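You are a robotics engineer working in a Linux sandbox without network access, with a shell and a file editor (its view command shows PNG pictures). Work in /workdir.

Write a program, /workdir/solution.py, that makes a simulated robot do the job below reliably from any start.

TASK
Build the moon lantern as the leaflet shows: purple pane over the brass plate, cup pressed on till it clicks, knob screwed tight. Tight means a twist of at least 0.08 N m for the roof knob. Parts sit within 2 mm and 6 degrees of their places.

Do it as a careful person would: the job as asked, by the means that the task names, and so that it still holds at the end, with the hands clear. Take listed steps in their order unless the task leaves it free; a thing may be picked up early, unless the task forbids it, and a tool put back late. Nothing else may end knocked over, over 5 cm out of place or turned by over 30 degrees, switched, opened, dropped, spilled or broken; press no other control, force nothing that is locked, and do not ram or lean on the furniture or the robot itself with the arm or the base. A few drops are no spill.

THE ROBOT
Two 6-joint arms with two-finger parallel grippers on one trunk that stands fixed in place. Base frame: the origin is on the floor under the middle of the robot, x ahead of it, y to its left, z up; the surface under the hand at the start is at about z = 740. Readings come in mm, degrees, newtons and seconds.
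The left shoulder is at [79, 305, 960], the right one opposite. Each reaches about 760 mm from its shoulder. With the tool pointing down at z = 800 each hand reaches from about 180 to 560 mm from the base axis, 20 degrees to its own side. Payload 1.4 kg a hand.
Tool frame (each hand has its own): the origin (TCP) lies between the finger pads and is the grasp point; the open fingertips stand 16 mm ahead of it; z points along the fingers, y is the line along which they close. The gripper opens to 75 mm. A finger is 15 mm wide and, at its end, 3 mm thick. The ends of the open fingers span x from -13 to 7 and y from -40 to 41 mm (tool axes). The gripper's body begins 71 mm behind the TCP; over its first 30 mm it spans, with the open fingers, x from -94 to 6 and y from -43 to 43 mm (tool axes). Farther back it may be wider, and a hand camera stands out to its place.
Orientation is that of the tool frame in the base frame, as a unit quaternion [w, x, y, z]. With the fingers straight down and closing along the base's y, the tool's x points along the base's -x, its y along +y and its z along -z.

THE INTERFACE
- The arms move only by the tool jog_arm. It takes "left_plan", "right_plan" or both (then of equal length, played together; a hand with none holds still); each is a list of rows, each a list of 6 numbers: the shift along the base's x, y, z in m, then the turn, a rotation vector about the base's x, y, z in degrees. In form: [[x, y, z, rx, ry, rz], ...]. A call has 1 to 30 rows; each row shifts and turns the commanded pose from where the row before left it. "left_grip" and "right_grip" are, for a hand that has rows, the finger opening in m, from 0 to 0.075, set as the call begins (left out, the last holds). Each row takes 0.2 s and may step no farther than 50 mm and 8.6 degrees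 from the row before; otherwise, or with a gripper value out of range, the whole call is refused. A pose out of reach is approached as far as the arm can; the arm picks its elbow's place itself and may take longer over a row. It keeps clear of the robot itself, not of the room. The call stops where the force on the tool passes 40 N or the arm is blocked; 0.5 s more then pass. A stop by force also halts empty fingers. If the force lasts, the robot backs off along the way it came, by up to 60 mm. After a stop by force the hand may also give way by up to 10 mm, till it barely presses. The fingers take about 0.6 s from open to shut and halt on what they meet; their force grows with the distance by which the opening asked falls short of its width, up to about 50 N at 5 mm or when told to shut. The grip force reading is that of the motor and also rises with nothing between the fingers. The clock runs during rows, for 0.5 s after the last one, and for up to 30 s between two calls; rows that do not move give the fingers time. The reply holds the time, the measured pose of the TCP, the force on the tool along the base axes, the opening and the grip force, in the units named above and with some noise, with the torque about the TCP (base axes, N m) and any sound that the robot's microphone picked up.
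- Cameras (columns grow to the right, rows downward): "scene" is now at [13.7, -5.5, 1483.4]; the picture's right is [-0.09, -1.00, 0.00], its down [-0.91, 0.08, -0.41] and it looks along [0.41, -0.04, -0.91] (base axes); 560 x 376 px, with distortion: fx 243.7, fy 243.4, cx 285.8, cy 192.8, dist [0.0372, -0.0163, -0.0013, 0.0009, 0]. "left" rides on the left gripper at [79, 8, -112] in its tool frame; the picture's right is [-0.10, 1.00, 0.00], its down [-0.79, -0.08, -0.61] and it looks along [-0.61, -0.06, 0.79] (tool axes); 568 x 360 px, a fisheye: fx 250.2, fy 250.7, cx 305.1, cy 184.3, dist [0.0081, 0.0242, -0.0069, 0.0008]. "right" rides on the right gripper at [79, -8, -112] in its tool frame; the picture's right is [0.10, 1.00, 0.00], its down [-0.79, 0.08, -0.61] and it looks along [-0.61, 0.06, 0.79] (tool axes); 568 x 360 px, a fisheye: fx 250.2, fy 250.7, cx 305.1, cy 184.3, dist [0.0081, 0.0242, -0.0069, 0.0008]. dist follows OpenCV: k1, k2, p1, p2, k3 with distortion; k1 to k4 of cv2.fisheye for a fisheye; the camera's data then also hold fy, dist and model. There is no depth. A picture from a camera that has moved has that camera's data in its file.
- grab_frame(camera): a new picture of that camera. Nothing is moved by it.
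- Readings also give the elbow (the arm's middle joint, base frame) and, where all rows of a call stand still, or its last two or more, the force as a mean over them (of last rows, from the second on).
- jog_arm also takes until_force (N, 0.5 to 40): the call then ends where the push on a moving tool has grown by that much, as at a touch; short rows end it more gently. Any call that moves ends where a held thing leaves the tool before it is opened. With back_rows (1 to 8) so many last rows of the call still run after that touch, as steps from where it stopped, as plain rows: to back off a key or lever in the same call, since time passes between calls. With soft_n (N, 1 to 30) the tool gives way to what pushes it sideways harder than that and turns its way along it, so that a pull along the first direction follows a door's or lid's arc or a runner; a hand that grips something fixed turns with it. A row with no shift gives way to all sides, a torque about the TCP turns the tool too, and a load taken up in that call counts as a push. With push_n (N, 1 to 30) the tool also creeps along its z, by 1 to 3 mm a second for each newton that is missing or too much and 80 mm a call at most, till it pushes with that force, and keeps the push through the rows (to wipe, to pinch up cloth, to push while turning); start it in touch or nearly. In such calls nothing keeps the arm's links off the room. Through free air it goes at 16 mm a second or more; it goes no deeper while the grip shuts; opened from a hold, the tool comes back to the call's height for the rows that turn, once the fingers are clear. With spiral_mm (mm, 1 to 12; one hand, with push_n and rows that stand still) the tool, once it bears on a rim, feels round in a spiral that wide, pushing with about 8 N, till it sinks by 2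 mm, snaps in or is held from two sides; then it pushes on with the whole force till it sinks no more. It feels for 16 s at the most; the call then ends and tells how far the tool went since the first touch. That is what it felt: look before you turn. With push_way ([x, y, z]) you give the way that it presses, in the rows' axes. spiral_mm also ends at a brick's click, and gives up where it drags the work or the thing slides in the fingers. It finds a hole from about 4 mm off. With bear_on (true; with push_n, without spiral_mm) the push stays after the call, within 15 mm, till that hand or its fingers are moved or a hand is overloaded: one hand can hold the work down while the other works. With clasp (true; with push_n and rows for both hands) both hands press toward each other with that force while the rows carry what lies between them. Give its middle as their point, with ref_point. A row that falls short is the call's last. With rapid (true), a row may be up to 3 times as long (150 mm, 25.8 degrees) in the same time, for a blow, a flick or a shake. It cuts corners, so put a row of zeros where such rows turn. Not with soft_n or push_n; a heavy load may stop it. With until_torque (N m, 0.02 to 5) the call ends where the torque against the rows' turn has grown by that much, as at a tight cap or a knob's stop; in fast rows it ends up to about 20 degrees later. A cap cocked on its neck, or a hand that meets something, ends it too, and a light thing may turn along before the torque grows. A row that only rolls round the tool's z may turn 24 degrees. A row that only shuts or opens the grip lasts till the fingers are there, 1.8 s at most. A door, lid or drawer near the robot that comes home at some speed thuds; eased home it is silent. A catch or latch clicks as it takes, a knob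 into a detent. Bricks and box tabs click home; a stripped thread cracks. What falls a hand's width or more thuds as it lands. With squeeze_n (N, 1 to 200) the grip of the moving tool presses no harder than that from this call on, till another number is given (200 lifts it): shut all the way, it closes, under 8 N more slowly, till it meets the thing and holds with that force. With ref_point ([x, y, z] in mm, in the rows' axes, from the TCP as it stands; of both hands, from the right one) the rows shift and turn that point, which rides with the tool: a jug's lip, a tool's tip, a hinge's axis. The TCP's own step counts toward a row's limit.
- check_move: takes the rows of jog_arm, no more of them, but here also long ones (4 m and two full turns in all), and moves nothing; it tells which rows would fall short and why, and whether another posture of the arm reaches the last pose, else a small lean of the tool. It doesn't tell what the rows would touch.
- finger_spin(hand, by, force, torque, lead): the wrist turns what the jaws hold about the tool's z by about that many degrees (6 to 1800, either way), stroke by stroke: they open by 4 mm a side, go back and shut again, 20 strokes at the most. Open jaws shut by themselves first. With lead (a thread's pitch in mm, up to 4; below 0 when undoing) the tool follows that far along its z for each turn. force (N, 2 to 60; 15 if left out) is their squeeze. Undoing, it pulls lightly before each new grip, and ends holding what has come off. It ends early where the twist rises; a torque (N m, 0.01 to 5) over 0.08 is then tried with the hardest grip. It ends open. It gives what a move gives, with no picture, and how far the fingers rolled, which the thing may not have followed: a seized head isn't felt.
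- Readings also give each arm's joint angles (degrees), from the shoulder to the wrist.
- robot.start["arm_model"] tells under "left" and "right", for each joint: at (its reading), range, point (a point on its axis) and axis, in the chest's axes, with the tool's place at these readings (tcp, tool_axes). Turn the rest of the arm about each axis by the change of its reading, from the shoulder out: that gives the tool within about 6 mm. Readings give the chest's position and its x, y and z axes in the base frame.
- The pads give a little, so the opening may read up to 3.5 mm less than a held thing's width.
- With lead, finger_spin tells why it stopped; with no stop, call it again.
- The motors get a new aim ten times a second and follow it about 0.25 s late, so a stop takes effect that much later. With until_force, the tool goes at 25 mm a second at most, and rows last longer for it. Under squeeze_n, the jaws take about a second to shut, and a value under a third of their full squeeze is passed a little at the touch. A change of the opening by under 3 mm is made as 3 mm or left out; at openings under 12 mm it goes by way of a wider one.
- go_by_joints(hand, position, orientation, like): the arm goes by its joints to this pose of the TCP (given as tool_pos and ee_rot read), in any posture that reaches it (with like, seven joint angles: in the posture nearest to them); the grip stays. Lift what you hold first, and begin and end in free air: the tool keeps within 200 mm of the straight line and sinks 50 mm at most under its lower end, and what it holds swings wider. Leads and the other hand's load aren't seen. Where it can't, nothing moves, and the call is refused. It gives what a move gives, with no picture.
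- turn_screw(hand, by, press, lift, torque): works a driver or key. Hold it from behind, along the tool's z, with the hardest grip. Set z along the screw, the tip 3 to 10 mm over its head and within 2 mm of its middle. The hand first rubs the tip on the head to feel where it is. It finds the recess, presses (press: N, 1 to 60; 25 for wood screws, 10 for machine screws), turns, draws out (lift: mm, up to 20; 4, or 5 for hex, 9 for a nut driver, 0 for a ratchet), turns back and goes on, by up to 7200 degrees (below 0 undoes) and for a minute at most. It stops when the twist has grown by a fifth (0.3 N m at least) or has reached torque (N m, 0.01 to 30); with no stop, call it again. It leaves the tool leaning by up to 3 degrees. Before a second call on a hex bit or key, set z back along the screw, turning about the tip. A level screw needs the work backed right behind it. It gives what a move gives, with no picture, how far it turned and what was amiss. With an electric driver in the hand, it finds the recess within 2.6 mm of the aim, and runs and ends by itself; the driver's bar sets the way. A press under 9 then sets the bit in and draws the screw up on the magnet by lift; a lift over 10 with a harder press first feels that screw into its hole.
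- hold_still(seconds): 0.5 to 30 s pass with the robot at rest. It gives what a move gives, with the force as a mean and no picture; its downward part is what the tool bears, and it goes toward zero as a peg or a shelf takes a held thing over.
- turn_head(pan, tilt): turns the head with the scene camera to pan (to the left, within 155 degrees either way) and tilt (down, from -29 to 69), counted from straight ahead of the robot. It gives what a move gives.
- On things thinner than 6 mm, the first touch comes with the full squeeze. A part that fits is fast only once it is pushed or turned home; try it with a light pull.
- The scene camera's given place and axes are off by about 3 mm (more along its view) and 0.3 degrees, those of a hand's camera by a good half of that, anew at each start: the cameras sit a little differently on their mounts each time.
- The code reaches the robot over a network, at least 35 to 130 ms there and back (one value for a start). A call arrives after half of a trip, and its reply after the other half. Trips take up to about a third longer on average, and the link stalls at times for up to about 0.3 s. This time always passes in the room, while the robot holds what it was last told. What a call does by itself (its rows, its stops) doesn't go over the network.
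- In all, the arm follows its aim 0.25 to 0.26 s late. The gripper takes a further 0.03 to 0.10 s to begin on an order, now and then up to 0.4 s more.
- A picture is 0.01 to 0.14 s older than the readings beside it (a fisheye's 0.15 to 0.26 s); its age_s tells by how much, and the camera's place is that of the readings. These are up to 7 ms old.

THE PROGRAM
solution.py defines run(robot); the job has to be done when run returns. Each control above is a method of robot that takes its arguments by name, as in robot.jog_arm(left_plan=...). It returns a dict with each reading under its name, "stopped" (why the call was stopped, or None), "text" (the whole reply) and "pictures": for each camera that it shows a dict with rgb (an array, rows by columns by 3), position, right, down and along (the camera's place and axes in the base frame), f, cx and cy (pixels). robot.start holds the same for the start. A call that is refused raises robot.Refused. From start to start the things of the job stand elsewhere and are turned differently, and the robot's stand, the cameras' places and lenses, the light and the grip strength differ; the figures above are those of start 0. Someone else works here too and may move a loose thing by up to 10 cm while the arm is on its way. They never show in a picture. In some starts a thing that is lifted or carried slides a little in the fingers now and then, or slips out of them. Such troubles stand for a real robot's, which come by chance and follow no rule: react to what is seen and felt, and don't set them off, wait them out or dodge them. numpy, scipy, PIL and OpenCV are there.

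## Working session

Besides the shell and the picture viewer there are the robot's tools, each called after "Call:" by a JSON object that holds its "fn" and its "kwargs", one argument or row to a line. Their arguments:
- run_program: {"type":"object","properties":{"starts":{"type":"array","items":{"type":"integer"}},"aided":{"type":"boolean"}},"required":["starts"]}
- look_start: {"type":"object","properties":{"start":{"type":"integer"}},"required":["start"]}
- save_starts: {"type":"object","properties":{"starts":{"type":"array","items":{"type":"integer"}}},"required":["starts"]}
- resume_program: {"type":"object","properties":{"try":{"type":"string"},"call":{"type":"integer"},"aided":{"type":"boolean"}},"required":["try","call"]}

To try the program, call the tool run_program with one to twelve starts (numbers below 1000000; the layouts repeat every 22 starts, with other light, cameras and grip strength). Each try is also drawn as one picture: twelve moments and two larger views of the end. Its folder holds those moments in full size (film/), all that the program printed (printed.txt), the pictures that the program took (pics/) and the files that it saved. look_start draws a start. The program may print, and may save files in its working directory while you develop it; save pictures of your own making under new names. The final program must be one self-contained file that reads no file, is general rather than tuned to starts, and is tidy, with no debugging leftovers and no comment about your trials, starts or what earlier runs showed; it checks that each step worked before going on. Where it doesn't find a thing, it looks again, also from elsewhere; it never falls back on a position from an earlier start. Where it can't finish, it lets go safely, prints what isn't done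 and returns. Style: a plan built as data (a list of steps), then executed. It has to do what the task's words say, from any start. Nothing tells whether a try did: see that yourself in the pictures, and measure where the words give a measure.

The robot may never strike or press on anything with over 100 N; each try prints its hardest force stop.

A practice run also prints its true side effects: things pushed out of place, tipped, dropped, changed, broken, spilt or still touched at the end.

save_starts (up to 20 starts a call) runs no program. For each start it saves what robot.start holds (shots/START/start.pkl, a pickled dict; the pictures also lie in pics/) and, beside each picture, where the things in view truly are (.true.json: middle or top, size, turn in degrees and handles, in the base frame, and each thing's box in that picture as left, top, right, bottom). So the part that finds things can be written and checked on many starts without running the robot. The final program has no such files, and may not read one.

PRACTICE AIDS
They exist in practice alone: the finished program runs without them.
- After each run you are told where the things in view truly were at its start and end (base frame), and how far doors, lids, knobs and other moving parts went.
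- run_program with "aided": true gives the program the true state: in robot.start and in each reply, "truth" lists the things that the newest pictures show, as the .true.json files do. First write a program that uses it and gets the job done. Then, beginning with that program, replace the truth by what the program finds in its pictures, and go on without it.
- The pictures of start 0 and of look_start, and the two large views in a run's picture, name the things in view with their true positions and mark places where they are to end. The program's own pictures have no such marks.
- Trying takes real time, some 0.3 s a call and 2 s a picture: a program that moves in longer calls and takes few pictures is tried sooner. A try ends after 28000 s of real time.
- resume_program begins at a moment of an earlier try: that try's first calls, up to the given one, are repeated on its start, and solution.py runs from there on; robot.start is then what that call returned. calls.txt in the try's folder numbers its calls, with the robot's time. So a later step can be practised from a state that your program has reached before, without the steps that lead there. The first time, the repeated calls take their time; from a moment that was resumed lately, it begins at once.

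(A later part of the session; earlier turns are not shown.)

```bash
cd /workdir && cat src/e_belief.py
```

```text
# ---------------------------------------------------------------- what is where

ARM_ERRORS = {  # mean and standard deviation: of the joints' errors, of the shoulder's place and of the camera's
    "offset": (0, np.radians([0.4, 0.5, 0.5, 2.2, 2.2, 2.2])),
    "flex": (np.radians([0.4, 0, 0.5, 0.75]), np.radians([0.25] * 4)),
    "drift": (0, np.radians([0.12] * 3 + [0.16] * 3)),
    "jitter": (0, np.radians([0.04] * 3 + [0.07] * 3)),
    "shoulder": (spread(0, 0, -2, 0, -0.8, 0), spread(3, 3, 3, 0.15, 0.35, 0)),
    "mount": (0, spread(1.2, 1.2, 2.4, 0.17, 0.17, 0.17)),
}
BACKLASH = np.array([0.6, 0, 0, 0, 0.33, 0.13])  # the share of a small lead of its command by which a reading runs ahead
NAMES = (*RESTS, *POSTS, *PANES, "jaws")
ON_TABLE = spread(0, 0, 0.15, 0.05, 0.05, 0)


class Belief:
    """A Kalman filter over the arms' errors, the cameras' errors and the poses of all things."""

    def __init__(self, arms):
        self.arms, self.block, means, sizes = arms, {}, [], []
        blocks = {(hand, key): error for hand in HANDS for key, error in ARM_ERRORS.items()}
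        blocks.update({name: (0, np.zeros(6)) for name in NAMES}, scene=(0, spread(3, 3, 5, 0.3, 0.3, 0.3)))
        for key, (mean, size) in blocks.items():
            self.block[key] = slice(len(sizes), len(sizes) + len(size))
            means += list(mean + 0 * size)
            sizes += list(size)
        self.x, self.sizes = np.array(means), np.array(sizes)
        carry = np.eye(len(sizes))
        for hand, arm in arms.items():  # the joints' errors turn a tool far more than they shift it
            carry[self.block[hand, "shoulder"], self.block[hand, "offset"]][:3] = -arm.chain.jacobian(arm.q)[:3]
        self.cov = carry * self.sizes ** 2 @ carry.T
        self.local, self.holder, self.parent, self.seat = {}, {}, {}, {}
        self.head = None

    # ---- arms and cameras

    def joint_errors(self, hand, q):
        """The matrix that turns the state into the differences between true and read joint angles."""
        points, axes, tool = self.arms[hand].chain.links(q)
        rows = np.zeros((6, len(self.x)))
        for key in ("offset", "drift", "jitter"):
            rows[:, self.block[hand, key]] = np.eye(6)
        levers = np.cross(axes[1:5], points[1:5] - apply(tool, [-40, 0, -90]))[:, 2]
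        rows[1:5, self.block[hand, "flex"]] = np.diag(levers / [400, 400, 150, 150])
        return rows

    def posture(self, hand):
        """The true joint angles."""
        arm = self.arms[hand]
        return arm.q + BACKLASH * (arm.q - arm.aim).clip(-0.009, 0.009) + self.joint_errors(hand, arm.q) @ self.x

    def reading_for(self, hand, true):
        errors = self.joint_errors(hand, true - self.x[self.block[hand, "offset"]]) @ self.x
        return true - errors + self.x[self.block[hand, "jitter"]]

    def footing(self, hand):
        """How a whole arm lies off its given place."""
        origin = self.arms[hand].chain.origin
        return shift(*origin) @ twist(self.x[self.block[hand, "shoulder"]]) @ shift(*-origin)

    def links(self, hand, true):
        """Where the joints' points, their axes and the tool truly are in true postures."""
        (points, axes, tool), footing = self.arms[hand].chain.links(true), self.footing(hand)
        return apply(footing, points), axes @ footing[:3, :3].T, footing @ tool

    def tool(self, hand, rate=False):
        """The true pose of a tool; with rate, also how it twists with the state."""
        points, axes, tool = self.links(hand, self.posture(hand))
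        if not rate:
            return tool
        change = np.vstack([np.cross(points, axes).T, axes.T]) @ self.joint_errors(hand, self.arms[hand].q)
        change[:, self.block[hand, "shoulder"]] = adjoint(shift(*points[0]))
        return tool, change

    def solve(self, hand, tool):
        """The true joint angles for true tool poses, and how many degrees they keep from the limits."""
        chain = self.arms[hand].chain
        true, room = chain.solve(inv(self.footing(hand)) @ tool)
        return true, np.minimum(room + 1, chain.room(true - self.x[self.block[hand, "offset"]]))

    def arm_touched(self, hand):
        """A touch takes up the play in the joints, and bends the arm."""
        block = self.block[hand, "jitter"]
        self.cov[block, block] += np.diag(np.radians([0.2, 0.15, 0.15, 0.25, 0.25, 0.2]) ** 2)

    def arm_moved(self, hand, by):
        """Errors that belong to one posture fade as the arm leaves it."""
        jitter = 0.95 * np.exp(-np.abs(by) / 0.01 - norm(by) / 0.05)
        for key, kept in (("drift", np.full(6, np.exp(-norm(by) / 0.8))), ("jitter", jitter)):
            block = self.block[hand, key]
            self.x[block] *= kept
            self.cov[block] *= kept[:, None]
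            self.cov[:, block] *= kept
            self.cov[block, block] += np.diag(self.sizes[block] ** 2 * (1 - kept ** 2))

    def frame(self, key, local, hand):
        """The pose of something fixed to a hand or to the room, and how it twists with the state."""
        place, change = self.tool(hand, rate=True) if hand else (np.eye(4), np.zeros((6, len(self.x))))
        place = place @ local @ twist(self.x[self.block[key]])
        change[:, self.block[key]] += adjoint(place)
        return place, change

    def camera(self, name):
        if name == "scene":
            return self.frame("scene", self.head, None)
        return self.frame((name, "mount"), self.arms[name].mount, name)

    # ---- things

    def thing(self, name):
        return self.frame(name, self.local[name], self.holder.get(name))

    def pose(self, name):
        hand = self.holder.get(name)
        return (self.tool(hand) if hand else np.eye(4)) @ self.local[name] @ twist(self.x[self.block[name]])

    def middle(self, name):
        return apply(self.pose(name), shape_of(name).middle)

    def bodies(self, skip=()):
        return [(self.pose(name), shape_of(name)) for name in self.local if name not in skip]

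    def children(self, name):
        return [child for child in NAMES if self.parent.get(child) == name]

    def family(self, name):
        return [name] + [member for child in self.children(name) for member in self.family(child)]

    def root(self, name):
        return self.root(self.parent[name]) if name in self.parent else name

    def assign(self, name, local, change, noise):
        """Gives a thing a new pose, whose error is change times the state's error, plus noise. Its contents go along."""
        block = self.block[name]
        self.local[name], self.x[block] = local, 0
        rows = change @ self.cov
        own = rows @ change.T + noise
        self.cov[block], self.cov[:, block] = rows, rows.T
        self.cov[block, block] = own
        for child in self.children(name):
            self.join(child, name, *self.seat[child])

    @staticmethod
    def noise(place, sizes, about):
        carry = adjoint(inv(place) @ about) * sizes
        return carry @ carry.T

    def put(self, name, place, sizes):
        """A thing stands alone on the table."""
        self.holder.pop(name, None)
        self.parent.pop(name, None)
        about = shift(*apply(place, shape_of(name).middle)[:2], TABLE)
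        self.assign(name, place, np.zeros((6, len(self.x))), self.noise(place, sizes + ON_TABLE, about))

    def join(self, name, parent, offset, sizes):
        """A thing sits in another one."""
        self.holder.pop(name, None)
        self.parent[name], self.seat[name] = parent, (offset, sizes)
        if parent in self.holder:
            self.holder[name] = self.holder[parent]
        if parent in self.local:
            change = np.zeros((6, len(self.x)))
            change[:, self.block[parent]] = adjoint(inv(offset))
            self.assign(name, self.local[parent] @ twist(self.x[self.block[parent]]) @ offset, change, np.diag(sizes ** 2))

    def take(self, name, hand, grasp):
        """The fingers close: they centre and square the thing, and leave the rest of its pose as it was."""
        (place, change), (tool, tool_change) = self.thing(name), self.tool(hand, rate=True)
        free = np.array([1, 0, 1, 0, 1, 0])
        local = inv(grasp @ twist(free * untwist(inv(grasp) @ inv(place) @ tool)))
        change = adjoint(inv(local)) @ (free[:, None] * (adjoint(inv(tool)) @ (change - tool_change)))
        self.parent.pop(name, None)
        self.holder[name] = hand
        self.assign(name, local, change, self.noise(local, spread(0.7, 0.2, 0.7, 0.4, 1.0, 0.4), np.eye(4)))

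    def set_down(self, name, place):
        """A held thing comes to rest on the table, in this pose or nearly."""
        about = shift(*apply(place, shape_of(name).middle)[:2], TABLE)
        level = np.array([1, 1, 0, 0, 0, 1])[:, None] * (adjoint(inv(about)) @ self.thing(name)[1])
        self.holder.pop(name)
        self.assign(name, place, adjoint(inv(place) @ about) @ level, self.noise(place, spread(3, 3, 0, 0, 0, 3) + ON_TABLE, about))

    def relabel(self, name, by):
        """The same thing in the same spot, with its frame turned to another of its like sides."""
        change = np.zeros((6, len(self.x)))
        change[:, self.block[name]] = adjoint(inv(by))
        for child in self.children(name):
            self.seat[child] = (inv(by) @ self.seat[child][0], self.seat[child][1])
        self.assign(name, self.local[name] @ twist(self.x[self.block[name]]) @ by, change, 0)

    def forget(self, name):
        """A thing, and all that sits in it, is no longer known to be anywhere."""
        for member in self.family(name):
            self.local.pop(member, None)
            self.holder.pop(member, None)
        self.parent.pop(name, None)

    def loosen(self, name, sizes):
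        """A thing, and all that sits in it, may have moved: on the table, or in the fingers."""
        hand = self.holder.get(name)
        about = self.tool(hand) if hand else shift(*self.middle(name)[:2], TABLE)
        if name in self.parent:
            about = self.pose(name)
        carry = np.zeros((len(self.x), 6))
        for member in self.family(name):
            carry[self.block[member]] = adjoint(inv(self.pose(member)) @ about) * sizes
        self.cov += carry @ carry.T

    def copy(self):
        return [part.copy() for part in (self.x, self.cov, self.local, self.holder, self.parent, self.seat)]

    def restore(self, saved):
        self.x, self.cov, self.local, self.holder, self.parent, self.seat = (part.copy() for part in saved)

    def hand_bodies(self, hand, tool=None):
        arm = self.arms[hand]
        tool = self.tool(hand) if tool is None else tool
        return [(tool @ shift(y=side * arm.width / 2), shape) for side, shape in FINGERS] + [(tool, PALM)]

    def arm_bodies(self, hand):
        arm = self.arms[hand]
        points, axes, _ = self.links(hand, self.posture(hand))
        bodies = self.hand_bodies(hand) + [(self.tool(hand) @ arm.mount, CAMERA)]
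        for start, end in (points[1:3], points[2:4]):
            way = unit(end - start)
            bodies.append((pose(np.c_[np.cross(axes[1], way), axes[1], way], start), LINK))
        return bodies


# ---------------------------------------------------------------- fitting things to pictures

class Sight:
    """Fits the belief to one picture."""

    def __init__(self, belief, picture):
        self.belief, self.picture, self.seen, self.matches = belief, picture, {}, {}
        self.random = np.random.default_rng(0)

    def relative(self, names):
        """Each thing's pose as the camera sees it, and how these twist with the state."""
        eye, eye_change = self.belief.camera(self.picture.camera)
        things = [self.belief.thing(name) for name in names]
        return ([inv(eye) @ place for place, _ in things],
                np.vstack([adjoint(inv(place)) @ (change - eye_change) for place, change in things]))

    def robot_bodies(self):
        bodies = [(np.eye(4), STAND, 6.0)]
        for hand in HANDS * ("jaws" not in self.belief.local):
            own = hand == self.picture.camera
            bodies += [(p, s, 2.0 if own else 6.0) for p, s in (self.belief.hand_bodies if own else self.belief.arm_bodies)(hand)]
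        return bodies

    def outlines(self, names):
        belief = self.belief
        back = inv(belief.camera(self.picture.camera)[0])
        places = {name: back @ belief.pose(name) for name in belief.local}
        robot = [(back @ place, shape, margin) for place, shape, margin in self.robot_bodies()]
        outlines = {}
        for name in names:
            shape = shape_of(name)
            if self.picture.shows(apply(places[name], shape.points[::7])).any():
                others = [(place, shape_of(n), -0.3 if belief.root(n) == belief.root(name) else 1.0)
                          for n, place in places.items() if n != name]
                outline = Outline(self.picture, shape, places[name], robot + others)
                if outline.rim.sum() >= 8:
                    outlines[name] = outline
        return outlines

    def search(self, outlines):
        """Tries poses as widely as they are in doubt, and moves the belief to the one that matches best."""
        belief, picture = self.belief, self.picture
        places, change = self.relative(list(outlines))
        values, vectors = np.linalg.eigh(change @ belief.cov @ change.T)
        vectors, sizes = vectors[:, values > 1e-10], np.sqrt(values[values > 1e-10])
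        probes, moves = [], []
        for k, (outline, place) in enumerate(zip(outlines.values(), places)):
            pixels, rate = outline.pixels(picture, place)
            probes.append(outline.probes(pixels))
            moves.append(rate @ (vectors * sizes)[6 * k:6 * k + 6])
        chosen = self.random.permutation(sum(map(len, moves)))[:160]
        spots, channels, weights = (np.concatenate(column)[chosen] for column in zip(*probes))
        moves = np.concatenate(moves)[chosen]
        _, reach, modes = np.linalg.svd(moves.reshape(2 * len(chosen), -1), full_matrices=False)
        reach /= np.sqrt(len(chosen))
        modes, reach = modes[reach > 0.4][:7], reach[reach > 0.4][:7]
        if not len(reach):
            return
        moves = (moves @ modes.T).reshape(-1, len(reach))
        stages = ((2.5, int(np.clip(40 * reach[0] ** 2, 300, 2500)), 9.0), (2.5, 300, 3.0), (2.5, 200, 1.5),
                  (0.8, 300, 1.2), (0.8, 200, 0.6))
        best = np.zeros((1, len(reach)))
        for blur, count, step in stages[0 if reach[0] > 1.5 else 3:]:
            width = np.minimum(1.2, step / reach) if step < 9 else 1.2
            trials = best[self.random.integers(len(best), size=count)] + width * self.random.normal(size=(count, len(reach)))
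            trials = np.vstack([best, trials])
            at = spots + (trials @ moves.T).reshape(len(trials), -1, 1, 2)
            score = (picture.stack(blur)[picture.flat_index(channels, at)] * weights).sum((1, 2)) / len(chosen)
            best = trials[np.argsort(0.004 * (trials ** 2).sum(1) - score)[:8]]
        belief.x += belief.cov @ change.T @ (vectors / sizes) @ (modes.T @ best[0])

    def measure(self, outline, place, reach):
        """The normal equations that the edges near an outline give for a twist of the thing, and how well it matches."""
        pixels, rate = outline.pixels(self.picture, place)
        offset, contrast = self.picture.edges_near(pixels, outline.normals, reach)
        rows = (rate * outline.normals[..., None]).sum(1)
        sigma = np.hypot(0.3, 0.2 / outline.pixel_mm)
        clear = contrast ** 2 / (contrast ** 2 + 0.04 ** 2)
        weight = clear * (0.5 + 0.5 * outline.rim) / (1 + (offset / (sigma * reach)) ** 2) ** 1.5
        weight *= min(1, 40 / len(pixels)) / sigma ** 2
        spots, channels, signs = outline.probes(pixels)
        tint = self.picture.colour.ravel()[self.picture.flat_index(channels[:, 1:], spots[:, 1:])]
        inside = signs[:, 1:] > 0
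        met = clear * np.exp(-0.5 * (offset / (2.2 * sigma)) ** 2)
        match = np.sqrt(np.average(met, weights=0.15 + outline.rim) * min(1, 0.15 + tint[inside].sum() / max(inside.sum(), 1)))
        normal, middle = rows.T @ (rows * weight[:, None]), outline.points.mean(0)
        pixel, view = outline.pixel_mm.mean(), middle - inv(place)[:3, 3]
        lever = np.sqrt(((outline.points - middle) ** 2).sum(1).mean())
        bias, coarse = np.hypot(0.12, 0.3 * pixel), max(1, pixel / 0.8) ** 1.5  # blur and shadows falsify depth and tilt most
        depth, roll = coarse * 0.5 * pixel * norm(view) / lever, 0.6 * bias / lever
        axes = np.linalg.svd(view[None])[2].T
        carry = adjoint(pose(axes, middle)) * [np.hypot(bias, depth), bias, bias, roll, coarse * roll, coarse * roll]
        damp = inv(np.eye(6) + normal @ carry @ carry.T)
        return damp @ normal, damp @ rows.T @ (weight * offset), match

    def fit(self, names, least=0.6, guessed=False):
        """Fits the things together and keeps what the well matched ones tell. Gives each seen thing's match."""
        belief, before = self.belief, self.belief.x.copy()
        outlines = self.outlines(names)
        if outlines:
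            self.search(outlines)
            outlines = self.outlines(names)
        if not outlines:
            belief.x = before
            return {}
        if guessed:  # a place guessed from this very picture says nothing about the camera
            belief.loosen(names[0], spread(40, 40, 0, 0, 0, 0))
        size = 6 * len(outlines)
        for reach in (4, 4, 3, 3, 2, 2, 1.5, 1.5):
            places, change = self.relative(list(outlines))
            information, pull, matches = np.zeros((size, size)), np.zeros(size), {}
            for k, (name, outline) in enumerate(outlines.items()):
                block = slice(6 * k, 6 * k + 6)
                normal, gradient, matches[name] = self.measure(outline, places[k], reach)
                if matches[name] > (least if reach < 2 else least / 2):
                    information[block, block], pull[block] = normal, gradient
            gain = belief.cov @ change.T @ inv(np.eye(size) + information @ change @ belief.cov @ change.T)
            belief.x = before + gain @ (pull + information @ change @ (belief.x - before))
        belief.cov -= gain @ information @ change @ belief.cov
        belief.cov = (belief.cov + belief.cov.T) / 2
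        self.seen.update(outlines)
        return matches

    def agreement(self, name, matches=None):
        """How well a thing and its contents match, taken together; None if too little of them is in view."""
        matches = self.matches if matches is None else matches
        family = [member for member in self.belief.family(name) if member in matches]
        if any(self.seen[member].share > 0.25 for member in family):
            return np.average([matches[member] for member in family], weights=[self.seen[member].rim.sum() for member in family])

    def edge_spots(self, name, outline):
        """How far across itself each point of an outline lies in the picture."""
        return (outline.pixels(self.picture, self.relative([name])[0][0])[0] * outline.normals).sum(1)

    def fit_jaws(self):
        """The wide open fingers tell how a hand's camera sits on its mount."""
        self.belief.holder["jaws"] = self.picture.camera
        self.belief.assign("jaws", np.eye(4), np.zeros((6, len(self.belief.x))), 0)
        self.fit(["jaws"], 0.3)
        self.belief.forget("jaws")

    def tint(self, colour, points, skip):
        """How much of a colour those of the points show that are in view, and how many these are."""
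        belief, picture = self.belief, self.picture
        eye = belief.camera(picture.camera)[0]
        bodies = self.robot_bodies() + [(place, shape, 1.0) for place, shape in belief.bodies(skip)]
        points = apply(inv(eye), points)[~hidden(eye[:3, 3], points, bodies)]
        pixels = picture.project(points[picture.shows(points)])
        if not len(pixels):
            return 0.0, 0
        return float(picture.sample(picture.colour[list(COLOURS).index(colour)], pixels[None]).mean()), len(pixels)

    # ---- finding things anew

    def from_above(self, channel, height, skip=()):
        """A colour map laid flat at a height, on the table's grid, and where it is in plain view."""
        belief, picture = self.belief, self.picture
        eye = belief.camera(picture.camera)[0]
        points = np.dstack([*GRID, np.full(GRID[0].shape, TABLE + height)])
        seen = apply(inv(eye), points)
        cover = np.zeros(picture.rgb.shape[:2], np.uint8)
        for place, shape in belief.bodies(skip) + [body[:2] for body in self.robot_bodies()]:
            corners = apply(inv(eye) @ place, shape.points)
            corners = corners[unit(corners)[:, 2] > 0.2]
            if len(corners) > 2:
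                cv2.fillConvexPoly(cover, cv2.convexHull(np.rint(picture.project(corners)).astype(np.int32)), 255)
        pixels = picture.project(seen)
        plain = picture.shows(seen) & (picture.sample(cv2.dilate(cover, np.ones((3, 3))), pixels) == 0)
        return picture.sample(picture.colour[channel], pixels) * plain, plain

    def guesses(self, name, region):
        """Lists of likely poses, one list for each place where the thing's colour lies amid bare table."""
        shape, found = shape_of(name), []
        for rest, yaws, height in RESTS[name]:
            skip = self.belief.family(name)
            (own, plain), (table, _) = (self.from_above(c, height, skip) for c in (shape.colours[0], 0))
            half = int(shape.radius / CELL) + 5
            for yaw in yaws:
                place = turn(z=yaw) @ shift(*-apply(rest, shape.middle)[:2]) @ rest
                inner = np.zeros((2 * half + 1,) * 2, np.float32)
                for corners in shape.corners:
                    cells = np.rint(16 * (apply(place, corners)[:, :2] / CELL + half)).astype(np.int32)
                    cv2.fillConvexPoly(inner, cv2.convexHull(cells), 1, shift=4)
                ring = cv2.dilate(inner, np.ones((7, 7))) - cv2.dilate(inner, np.ones((3, 3)))
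                inner, ring = inner / inner.sum(), ring / ring.sum()
                filled = cv2.filter2D(own * region, -1, inner - ring / 2)
                score = np.maximum(filled, 0) * (0.2 + cv2.filter2D(table + np.float32(0.4) * ~plain, -1, ring))
                found.append((score, place))
        for _ in range(3):
            peaks = [(score.max(), np.unravel_index(score.argmax(), score.shape), place) for score, place in found]
            peaks.sort(key=lambda peak: -peak[0])
            if peaks[0][0] < 0.1:
                return
            yield [shift(GRID[0][cell], GRID[1][cell], TABLE) @ place for value, cell, place in peaks[:12]
                   if value > (0.6 if shape.radius < 40 else 0.85) * peaks[0][0]]
            cell = peaks[0][1]
            for score, _ in found:
                score[np.hypot(GRID[0] - GRID[0][cell], GRID[1] - GRID[1][cell]) < shape.radius] = 0

    def sort_panes(self):
        """Finds in which order the panes stand in their rack."""
        belief, face = self.belief, np.array([[x, 0, z] for x in range(-32, 33, 8) for z in range(40, 95, 6)])
        slots = [belief.seat[pane] for pane in PANES]
        tints = [[self.tint(colour, apply(belief.pose(slot), face), [slot])[0] for slot in PANES] for colour in PANES]
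        for pane, slot in zip(PANES, linear_sum_assignment(tints, maximize=True)[1]):
            belief.join(pane, "pane rack", *slots[slot])

    def find(self, name, region):
        """Looks for a thing, with all that sits in it, in a region of the table. Gives the match, or zero."""
        belief, saved, best = self.belief, self.belief.copy(), (0.6, None)
        before, radius = belief.pose(name) if name in belief.local else None, shape_of(name).radius
        doubt = 6 if radius < 150 else 20
        for places in self.guesses(name, region):
            for place in places:
                if before is not None and name in SYMMETRY:
                    turned_by = yaw_of(place) - yaw_of(before)
                    place = place @ turn(z=wrap(turned_by, SYMMETRY[name]) - turned_by)
                belief.restore(saved)
                belief.put(name, place, spread(doubt, doubt, 0, 0, 0, 12 if radius < 40 else 5))
                match = self.fit([name], 0.4, guessed=True).get(name, 0) * value_at(region, belief.middle(name))
                if match > 0.45 and belief.children(name):
                    if name == "pane rack" and before is None:
                        self.sort_panes()
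                    match = np.mean([match, *self.fit(belief.family(name)).values()])
                if match > best[0]:
                    best = (match, belief.copy())
            if best[0] > 0.8:
                break
        belief.restore(best[1] or saved)
        return best[0] if best[1] else 0.0


CELL = 4.0
GRID = np.meshgrid(np.arange(100, 940, CELL), np.arange(-700, 760, CELL))


def cells_of(points):
    return np.rint((points[..., :2] - [GRID[0][0, 0], GRID[1][0, 0]]) / CELL).astype(int)


def value_at(values, points):
    """What a map of the table holds under the points."""
    cells = cells_of(points)
    return values[cells[..., 1].clip(0, values.shape[0] - 1), cells[..., 0].clip(0, values.shape[1] - 1)]
```

```bash
cd /workdir && cat src/g_plan.py
```

```text
# ---------------------------------------------------------------- room to move

FINGER_SKIN = [(side, shape.skin(8)) for side, shape in FINGERS]
PALM_SKIN, CAMERA_SKIN = PALM.skin(16), CAMERA.skin(16)
SKINS = {name: shape_of(name).skin(25 if name in FIXTURES else 10) for name in NAMES}
KNUCKLES = np.array([[-94, 0, -63], [100, 0, -100], [95, 0, -135]])  # the corners of a hand that a lean brings lowest
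BULGES = np.array([[90, 0, -125, 1], [-20, 0, -190, 1], [-70, 0, -190, 1]])  # the camera and the wrist
FAR = 30.0
LIFTS = np.radians([[0, -a, b, a - b - c, 0, 0] for a, b, c in
                    ((7, 0, 3), (14, 3, 5), (22, 8, 6), (32, 16, 6), (44, 28, 4), (20, 22, -10), (30, 5, 20))])
RISES = np.array([shift(z=60), shift(z=130), shift(40, 0, 170)])


class Room:
    """The room that an arm has among the things, with its fingers at some width and perhaps with a load."""

    def __init__(self, belief, hand, width, load=None, skip=(), extra=(), other=True):
        self.belief, self.hand, self.chain = belief, hand, belief.arms[hand].chain
        self.bodies = [(np.eye(4), STAND), *belief.bodies(skip), *extra]
        if other:
            self.bodies += belief.arm_bodies(HANDS[hand == "left"])
        self.backs = [inv(place) for place, _ in self.bodies]
        parts = [(skin + [0, side * width / 2, 0], 0) for side, skin in FINGER_SKIN]
        parts += [(PALM_SKIN, 4), (apply(belief.arms[hand].mount, CAMERA_SKIN), 4)] + ([(load, 0)] if load is not None else [])
        self.skin = np.vstack([points for points, _ in parts])
        self.margin = np.concatenate([np.full(len(points), margin) for points, margin in parts] + [np.full(12, 50)])

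    def clearance(self, postures):
        joints, _, tools = self.belief.links(self.hand, postures)
        links = [joints[:, k] + share * (joints[:, k + 1] - joints[:, k])
                 for k, count in ((2, 9), (3, 3)) for share in np.linspace(0, 1, count)]
        points = np.concatenate([self.skin @ tools[:, :3, :3].swapaxes(1, 2) + tools[:, None, :3, 3], np.stack(links, 1)], 1)
        least = np.minimum((points[..., 2] - self.margin).min(1) - TABLE, FAR)
        low, high = points.min(1) - FAR - 20, points.max(1) + FAR + 20
        for (place, shape), back in zip(self.bodies, self.backs):
            corners = apply(place, np.vstack(shape.corners))
            near = np.flatnonzero(((corners.min(0) < high) & (corners.max(0) > low)).all(1))
            if len(near):
                local = apply(back, points[near])
                rows, columns = np.nonzero((np.abs(local - shape.middle) - (shape.box[1] - shape.middle)).max(2) < FAR + self.margin)
                np.minimum.at(least, near[rows], shape.distance(local[rows, columns]) - self.margin[columns])
        return least

    def lifts(self, posture):
        """Ways up from a posture: none, by the shoulder, or straight up."""
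        straight, room = self.chain.solve(RISES @ self.chain.tool(posture))
        return [[]] + [[via] for via in (*(posture + LIFTS), *straight[room > 3]) if self.chain.room(via) > 2]

    def path(self, start, goal, want=22.0):
        """A short way by straight joint moves that keeps clear of everything, and by how much it misses that."""
        ends = self.clearance(np.array([start, goal]))
        tips = self.chain.tool(np.array([start, goal]))[:, :3, 3]
        known = {}

        def shortfall(a, b):
            key = a.tobytes() + b.tobytes()
            if key not in known:
                postures = np.linspace(a, b, 2 + int(np.abs(b - a) @ [18, 18, 14, 9, 7, 5]))
                gone = norm(self.chain.tool(postures)[:, None, :3, 3] - tips, axis=2)
                need = np.minimum(want, (ends - 2 + 0.15 * gone).min(1))
                known[key] = max(0, (need - self.clearance(postures)).max())
            return known[key]

        ways = [[start, *a, *b, goal] for a in self.lifts(start) for b in self.lifts(goal)]
        ways.sort(key=lambda way: norm(np.diff(way, axis=0) * [2, 2, 1.5, 1, 0.5, 0.3], axis=1).sum())
        best = (np.inf, None)
        for way in ways:
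            miss = 0
            for a, b in sorted(zip(way, way[1:]), key=lambda leg: norm(leg[1] - leg[0])):
                miss = max(miss, shortfall(a, b))
                if miss >= best[0]:
                    break
            best = min(best, (miss, way[1:]), key=lambda option: option[0])
            if best[0] == 0:
                break
        return best[1], best[0]


# ---------------------------------------------------------------- grasps

ROUND, SQUARE, LEANS = range(0, 360, 15), range(0, 360, 90), (-12, 0, 10, 20, 30, 40, 45, 50)
SIDEWAYS = [side * lean for side in (1, -1) for lean in (45, 53, 60, 75, 90, 105, 120, 135)]
LOOSE = 6.0  # a grasp that costs this much or more only serves to move a thing about


def grasps(points, turns, leans=LEANS, back=0.0):
    """Tool poses in a thing's frame, each with its cost, from points with theirs."""
    return [(point @ turn(z=a) @ turn(y=180 - lean) @ shift(z=-back), cost + ((lean - 12) / 25) ** 2 * (not back))
            for point, cost in points for a in turns for lean in leans]


def heights(*levels, step):
    return [(shift(z=z), abs(z - levels[0]) / step) for z in levels]


class Grip:
    """How a kind of thing is held: its width there, the fingers' room at each side, how far it is lifted out."""

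    def __init__(self, width, gap, lift, options):
        self.width, self.gap, self.lift = width, gap, lift
        self.poses, self.costs = map(np.array, zip(*options))
        self.firm = (self.costs < LOOSE) & (self.poses[:, 2, 2] < 0.1)


GRIPS = {
    "cup": Grip(44, 14, 15, grasps(heights(19, 22, step=10), ROUND)),
    "base": Grip(44, 14, 15, grasps(heights(DECK + 19, DECK + 22, step=10), ROUND)),
    "candle": Grip(36.5, 14, 15, grasps(heights(36, 44, step=10), ROUND)),
    "post": Grip(20, 9, 26, grasps(heights(58, 72, 88, step=30), SQUARE)),
    "pane": Grip(4, 11, 30, grasps(heights(82, 76, 88, step=20), (0, 180))),
    "crown": Grip(30, 11, 15, grasps([(quarter @ shift(y=-45) @ point, cost) for quarter in QUARTERS
                                      for point, cost in heights(18, 20, step=6)], (0, 180))),
    "roof": Grip(27.7, 12, 15, grasps(heights(52, 55, step=10), SQUARE)),
    "knob": Grip(28, 12, 15, grasps(heights(13, step=1), range(0, 360, 30), [0] + SIDEWAYS, 7)
                 + grasps([(shift(z=15) @ turn(x=a), LOOSE + abs(a) / 40) for a in (-80, -50, -25, 25, 50, 80)], (0, 180), SIDEWAYS, 7)),
}
HANDLES = {kind: Grip(GRIPS[kind].width, GRIPS[kind].gap, 0, grasps(heights(50, 65, step=30), turns))
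           for kind, turns in (("post", SQUARE), ("pane", (0, 180)))}


def raised(poses, height):
    return poses + pose(np.zeros((3, 3)), height * UP) * [[1], [1], [1], [0]]


def skin_of(belief, name):
    """Points all over a thing and its contents, in its own frame."""
    return np.vstack([apply(inv(belief.pose(name)) @ belief.pose(n), SKINS[n]) for n in belief.family(name)])


def backing(belief, name, grasp):
    """How far a tool has to draw back for its fingertips to be clear of the thing."""
    points = apply(inv(grasp), skin_of(belief, name))
    return float(26 - points[(points[:, 0] > -30) & (points[:, 0] < 16), 2].min())


def strain(belief, hand, *tools):
    """A cost for postures near the arm's limits, infinite beyond them."""
    total = 0
    for tool in tools:
        q, room = belief.solve(hand, tool)
        reach = np.hypot(tool[..., 0, 3] + 30, np.minimum(np.abs(tool[..., 1, 3]), 60))
        over_stand = ((tool[..., ::2, :] @ BULGES.T).swapaxes(-1, -2) - STAND.box[1, ::2]).max(-1).min(-1)
        total = np.maximum(total, np.where((room > 2) & (reach > 225) & (over_stand > 30), 6 / np.maximum(room, 2) + (q[..., 4] / 0.8) ** 2, np.inf))
    return total


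def squeeze_cost(room, tools):
    """A cost for how little room a hand has in these poses and on its way out of them."""
    least = np.minimum(*[room.clearance(room.belief.solve(room.hand, tools @ shift(z=-back))[0]) for back in (0, 30)])
    return np.where(least > 1.5, 3 / np.maximum(least, 1.5), np.inf)


def reach_costs(belief, grip, hand, places, rise, able=True):
    """For each place of a thing and each grasp: what it costs to hold it there, to raise it and to draw back."""
    if len(places) > 100:
        return np.vstack([reach_costs(belief, grip, hand, places[k:k + 100], rise, able) for k in range(0, len(places), 100)])
    axes = np.einsum("pi,gij->pgj", places[:, 2, :3], grip.poses[:, :3, :3])
    lowest = places[:, None, 2, 3] + places[:, 2, :3] @ grip.poses[:, :3, 3].T + (axes @ KNUCKLES.T).min(2)
    rows, columns = np.nonzero((np.abs(axes[..., 1]) < 0.2) & (axes[..., 2] < 0.1) & (lowest > TABLE + 6) & able)
    tools, costs = places[rows] @ grip.poses[columns], np.full(axes.shape[:2], np.inf)
    costs[rows, columns] = strain(belief, hand, tools, raised(tools, rise), tools @ shift(z=-42))
    return costs + (axes[..., 1] / 0.15) ** 2 + 2 * (1 + axes[..., 2]) ** 2


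def pick_costs(belief, name, hand, grip=None, **scene):
    """The cost of each grasp of a thing where it is."""
    grip, place = grip or GRIPS[kind(name)], belief.pose(name)
    costs = grip.costs + reach_costs(belief, grip, hand, place[None], grip.lift)[0]
    able = np.flatnonzero(np.isfinite(costs))
    if len(able):
        costs[able] += squeeze_cost(Room(belief, hand, grip.width + 2 * grip.gap, other=False, **scene), place @ grip.poses[able])
    return costs


def seat_costs(belief, name, hand, goals, able=True):
    """For each of a part's places in the lantern and each grasp: what it costs to set it in."""
    grip = GRIPS[kind(name)]
    return reach_costs(belief, grip, hand, goals, FITS[kind(name)].entry + 20, able & grip.firm)


Transfer = namedtuple("Transfer", "cost hand grasp goal", defaults=(np.inf, None, None, None))


def best_transfer(belief, name, goals, onward=None, extra=()):
    """The cheapest way to take a thing to one of the goals.

    The goals are its places in the lantern, or, where their onward costs are given, places on the table."""
    grip, options, best = GRIPS[kind(name)], [], Transfer()
    for hand in HANDS:
        costs = pick_costs(belief, name, hand)
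        if onward is None:
            total = costs + seat_costs(belief, name, hand, goals, np.isfinite(costs))
        else:
            total = costs + reach_costs(belief, grip, hand, goals, 20, np.isfinite(costs)) + onward[:, None]
        for flat in np.argsort(total, axis=None)[:200]:
            goal, grasp = np.unravel_index(flat, total.shape)
            options.append(Transfer(total[goal, grasp], hand, grip.poses[grasp], goal))
    for option in sorted(options, key=lambda option: option.cost):
        if option.cost + 0.6 >= best.cost:
            break
        goal = goals[option.goal]
        room = Room(belief, option.hand, grip.width + 12, skip=belief.family(name), extra=[(goal, shape_of(name)), *extra], other=False)
        cost = option.cost + squeeze_cost(room, goal @ option.grasp[None])[0]
        if cost < best.cost:
            best = option._replace(cost=cost)
    return best


ARCS = np.array([[g for g, _ in grasps(heights(13, step=1), range(720, 0, -10), [lean], 7)] for lean in (0, 15, 30)])


def best_arc(belief, place):
    """The cheapest way to turn the knob: a transfer whose grasp is the run of grasps that one stroke goes through."""
    best = Transfer()
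    for hand in HANDS:
        for lean, able in enumerate(strain(belief, hand, place @ ARCS, place @ ARCS @ shift(z=-20)) < 1.7):
            ends = np.flatnonzero(np.diff(np.r_[0, able, 0])).reshape(-1, 2)
            for first, last in ends[ends[:, 1] - ends[:, 0] > 4]:
                cost = 30 / min(last - first, 22) + 1.5 * lean
                if cost < best.cost:
                    best = Transfer(cost, hand, ARCS[lean, first:last][:22])
    return best


VIEWS = np.array([g for back in (80, 130) for g, _ in grasps(heights(0, step=1), ROUND, (0, 15, 30, 45), back)])


def viewpoints(belief, point, skip=()):
    """Hands and tool poses for a close and open view of a point: the best first, then ones well apart from it."""
    options, tools = [], shift(*point) @ VIEWS
    bodies = [(place, shape, 3) for place, shape in [(np.eye(4), STAND), *belief.bodies(skip)]]
    for hand in HANDS:
        costs = strain(belief, hand, tools) + norm(VIEWS[:, :3, 3], axis=1) / 60 + 3 * (1 + VIEWS[:, 2, 2])
        able = np.flatnonzero(np.isfinite(costs))
        if len(able):
            clear = Room(belief, hand, 75, other=False).clearance(belief.solve(hand, tools[able])[0])
            options += [(costs[k] + 30 / c, hand, tools[k]) for k, c in zip(able, clear) if c > 20]
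    eyes = []
    for _, hand, tool in sorted(options, key=lambda option: option[0]):
        eye = (tool @ belief.arms[hand].mount)[:3, 3]
        if all(norm(eye - other) > 90 for other in eyes) and not hidden(eye, point[None], bodies)[0]:
            eyes.append(eye)
            yield hand, tool


# ---------------------------------------------------------------- places on the table

def distance_map(bodies):
    """How far each cell of the grid is from the ground that the bodies cover."""
    free = np.ones(GRID[0].shape, np.uint8)
    for place, shape in bodies:
        cv2.fillConvexPoly(free, cv2.convexHull(cells_of(apply(place, np.vstack(shape.corners))).astype(np.int32)), 0)
    return CELL * cv2.distanceTransform(free, cv2.DIST_L2, 5).clip(0, 1000)


def least_under(distances, places, name):
    """The least value of a map under a thing, for each of its places."""
    return value_at(distances, SKINS[name] @ places[:, :3, :3].swapaxes(1, 2) + places[:, None, :3, 3]).min(1)


def resting_places(belief, name, table, keep_out=(), count=50):
    """Poses in which a thing can be put down on free table, and a cost for how crowded each is."""
    radius = norm(np.vstack(shape_of(name).corners)[:, :2], axis=1).max() + 8 * (name == "knob")
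    room = np.minimum(distance_map(belief.bodies(belief.family(name))), distance_map(keep_out) - 35) - radius
    spans = [np.hypot(GRID[0] - arm.chain.origin[0], GRID[1] - arm.chain.origin[1]) for arm in belief.arms.values()]
    crowding = np.where((room > 8) & (table > radius), 25 / np.clip(room, 8, 60), np.inf)
    merit = crowding + np.abs(np.minimum(*spans) - 370) / 100 + np.maximum(*spans) / 400 + np.maximum(270 - GRID[0], 0) / 20
    places, costs = [], []
    for _ in range(count):
        cell = np.unravel_index(merit.argmin(), merit.shape)
        if np.isfinite(merit[cell]):
            for rest, _, _ in RESTS[name]:
                spot, centred = shift(GRID[0][cell], GRID[1][cell], TABLE), shift(*-apply(rest, shape_of(name).middle)[:2]) @ rest
                places += [spot @ turn(z=yaw) @ centred for yaw in range(0, 360, 30)]
                costs += [crowding[cell] + max(270 - GRID[0][cell], 0) / 30] * 12
            merit[np.hypot(GRID[0] - GRID[0][cell], GRID[1] - GRID[1][cell]) < 45] = np.inf
    return np.reshape(places, (-1, 4, 4)), np.array(costs)


def onward_costs(belief, name, places, crowding, home):
    """What it costs to get a thing home from each place, at once or by way of another; home has each grasp's cost there."""
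    grip = GRIPS[kind(name)]
    there = np.hstack([reach_costs(belief, grip, hand, places, 20) + grip.costs for hand in HANDS]) + crowding[:, None]
    direct = (there + np.hstack(home)).min(1)
    return crowding + np.minimum(direct, 4 + (there + (there + direct[:, None]).min(0)).min(1))


def places_of(name, base):
    """A part's places in a lantern whose base has this pose."""
    parent, offsets = SEATS[name]
    return (base if parent == "base" else places_of(parent, base)[0]) @ offsets


def free_seats(belief, name):
    """Which of a part's places no other part has taken."""
    parent, offsets = SEATS[name]
    taken = [belief.seat[n][0][:3, 3] for n in belief.children(parent) if kind(n) == kind(name) and n != name]
    return np.array([all(norm(offset[:3, 3] - other) > 10 for other in taken) for offset in offsets])


def fitting_costs(belief, names, sites):
    """For each of some like parts, each pose of the base and each place in it: the cost of the best hand and grasp.

    A grasp that is not to be had where the part is counts as dear, as the part or its rack can be moved first."""
    step = 1 + len(SEATS[names[0]][1]) // 8
    grip, goals, costs = GRIPS[kind(names[0])], sites[:, None] @ places_of(names[0], np.eye(4))[::step], []
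    for hand in HANDS:
        nearer = (belief.pose(names[0])[1, 3] > 0) == (hand == "left")
        detour = 4 if names[0] in RESTS else 10 if nearer else np.inf
        picks = np.array([np.minimum(pick_costs(belief, name, hand), grip.costs + detour) for name in names])
        seats = seat_costs(belief, names[0], hand, goals.reshape(-1, 4, 4), np.isfinite(picks).any(0))
        costs.append((picks[:, None] + seats).min(2).reshape(len(names), len(sites), -1))
    return np.where(free_seats(belief, names[0])[::step], np.minimum(*costs).clip(0, 100), 1000)


def building_costs(belief, names, sites):
    """What it costs to fit these parts, for each pose of the base."""
    total, posts = np.zeros(len(sites)), [name for name in names if name in POSTS]
    for name in set(names) - set(posts):
        total += fitting_costs(belief, [name], sites)[0].min(1)
    if posts:
        total += [costs[linear_sum_assignment(costs)].sum() for costs in fitting_costs(belief, posts, sites).swapaxes(0, 1)]
    return total


def clearing_costs(belief, name, places, table):
    """What it costs to stand a thing in each place: fixtures and the table's rim forbid, loose parts have to go first."""
    rim = least_under(table, places, name)
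    costs = np.where(rim > 0, 10 / rim.clip(4, 40), np.inf)
    for other in set(belief.local) - set(belief.parent) - {name}:
        gap = least_under(distance_map([(belief.pose(other), shape_of(other))]), places, name)
        fixed = other in FIXTURES or other == "base"
        costs += np.where(gap > 10, 40 / gap.clip(4, 80), np.inf) if fixed else np.interp(gap, [15, 60], [3, 0])
    return costs


def lantern_sites(belief, table, parts):
    """The better poses for the base, its present one first, with what each costs to clear and to build on."""
    here, yaws = belief.pose("base"), range(-45, 45, 15)
    spots = [shift(x, y, TABLE) for x in range(300, 480, 15) for y in range(-150, 151, 20)]
    sites = np.array([here] + [spot @ turn(z=yaw_of(here) + yaw) for spot in spots for yaw in yaws])
    costs = clearing_costs(belief, "base", sites, table) + np.abs(sites[:, 1, 3]) / 100
    costs[0] = min(costs[0], 10) - 3
    costs += np.repeat([best_arc(belief, places_of("knob", spot)[0]).cost for spot in [here] + spots], [1] + [len(yaws)] * len(spots))
    chosen = np.r_[0, 1 + np.argsort(costs[1:])[:200]]
    return sites[chosen], costs[chosen] + building_costs(belief, parts, sites[chosen])


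NUDGES = [(shift(size * np.cos(a), size * np.sin(a)), turn(z=yaw), size / 40 + abs(yaw) / 25) for yaw in (0, -12, 12, -23, 23)
          for size, a in [(0, 0)] + [(size, a) for size in (20, 38) for a in np.radians([90, 135, 180, 225, 270])]]


def best_nudge(belief, name, rack, home, table):
    """Where, not far from its home, a rack is best slid to for a thing to come within reach, and the gain."""
    saved, base = belief.copy(), belief.pose("base")[None]
    places = np.array([belief.pose(rack)] + [move @ home @ spin for move, spin, _ in NUDGES])
    costs = clearing_costs(belief, rack, places, table) + np.array([0] + [1 + cost for _, _, cost in NUDGES])
    costs[0] = min(costs[0], 10)
    for k in np.flatnonzero(np.isfinite(costs)):
        belief.put(rack, places[k], np.zeros(6))
        if name in belief.children(rack):
            costs[k] += building_costs(belief, belief.children(rack), base)[0]
        else:
            costs[k] += 2 * min(20, *[pick_costs(belief, name, hand).min() for hand in HANDS])
    belief.restore(saved)
    return places[costs.argmin()], costs[0] - costs.min()


def best_handle(belief, rack, place):
    """The best way to slide a rack to a place by a part that stands in it; the transfer's goal is that part."""
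    best = Transfer()
    for name in belief.children(rack):
        grip, seat = HANDLES[kind(name)], belief.seat[name][0]
        for hand in HANDS:
            costs = pick_costs(belief, name, hand, grip) + reach_costs(belief, grip, hand, (place @ seat)[None], 0)[0]
            if costs.min() + norm(seat[:2, 3]) / 40 < best.cost:
                best = Transfer(costs.min() + norm(seat[:2, 3]) / 40, hand, grip.poses[costs.argmin()], name)
    return best
```

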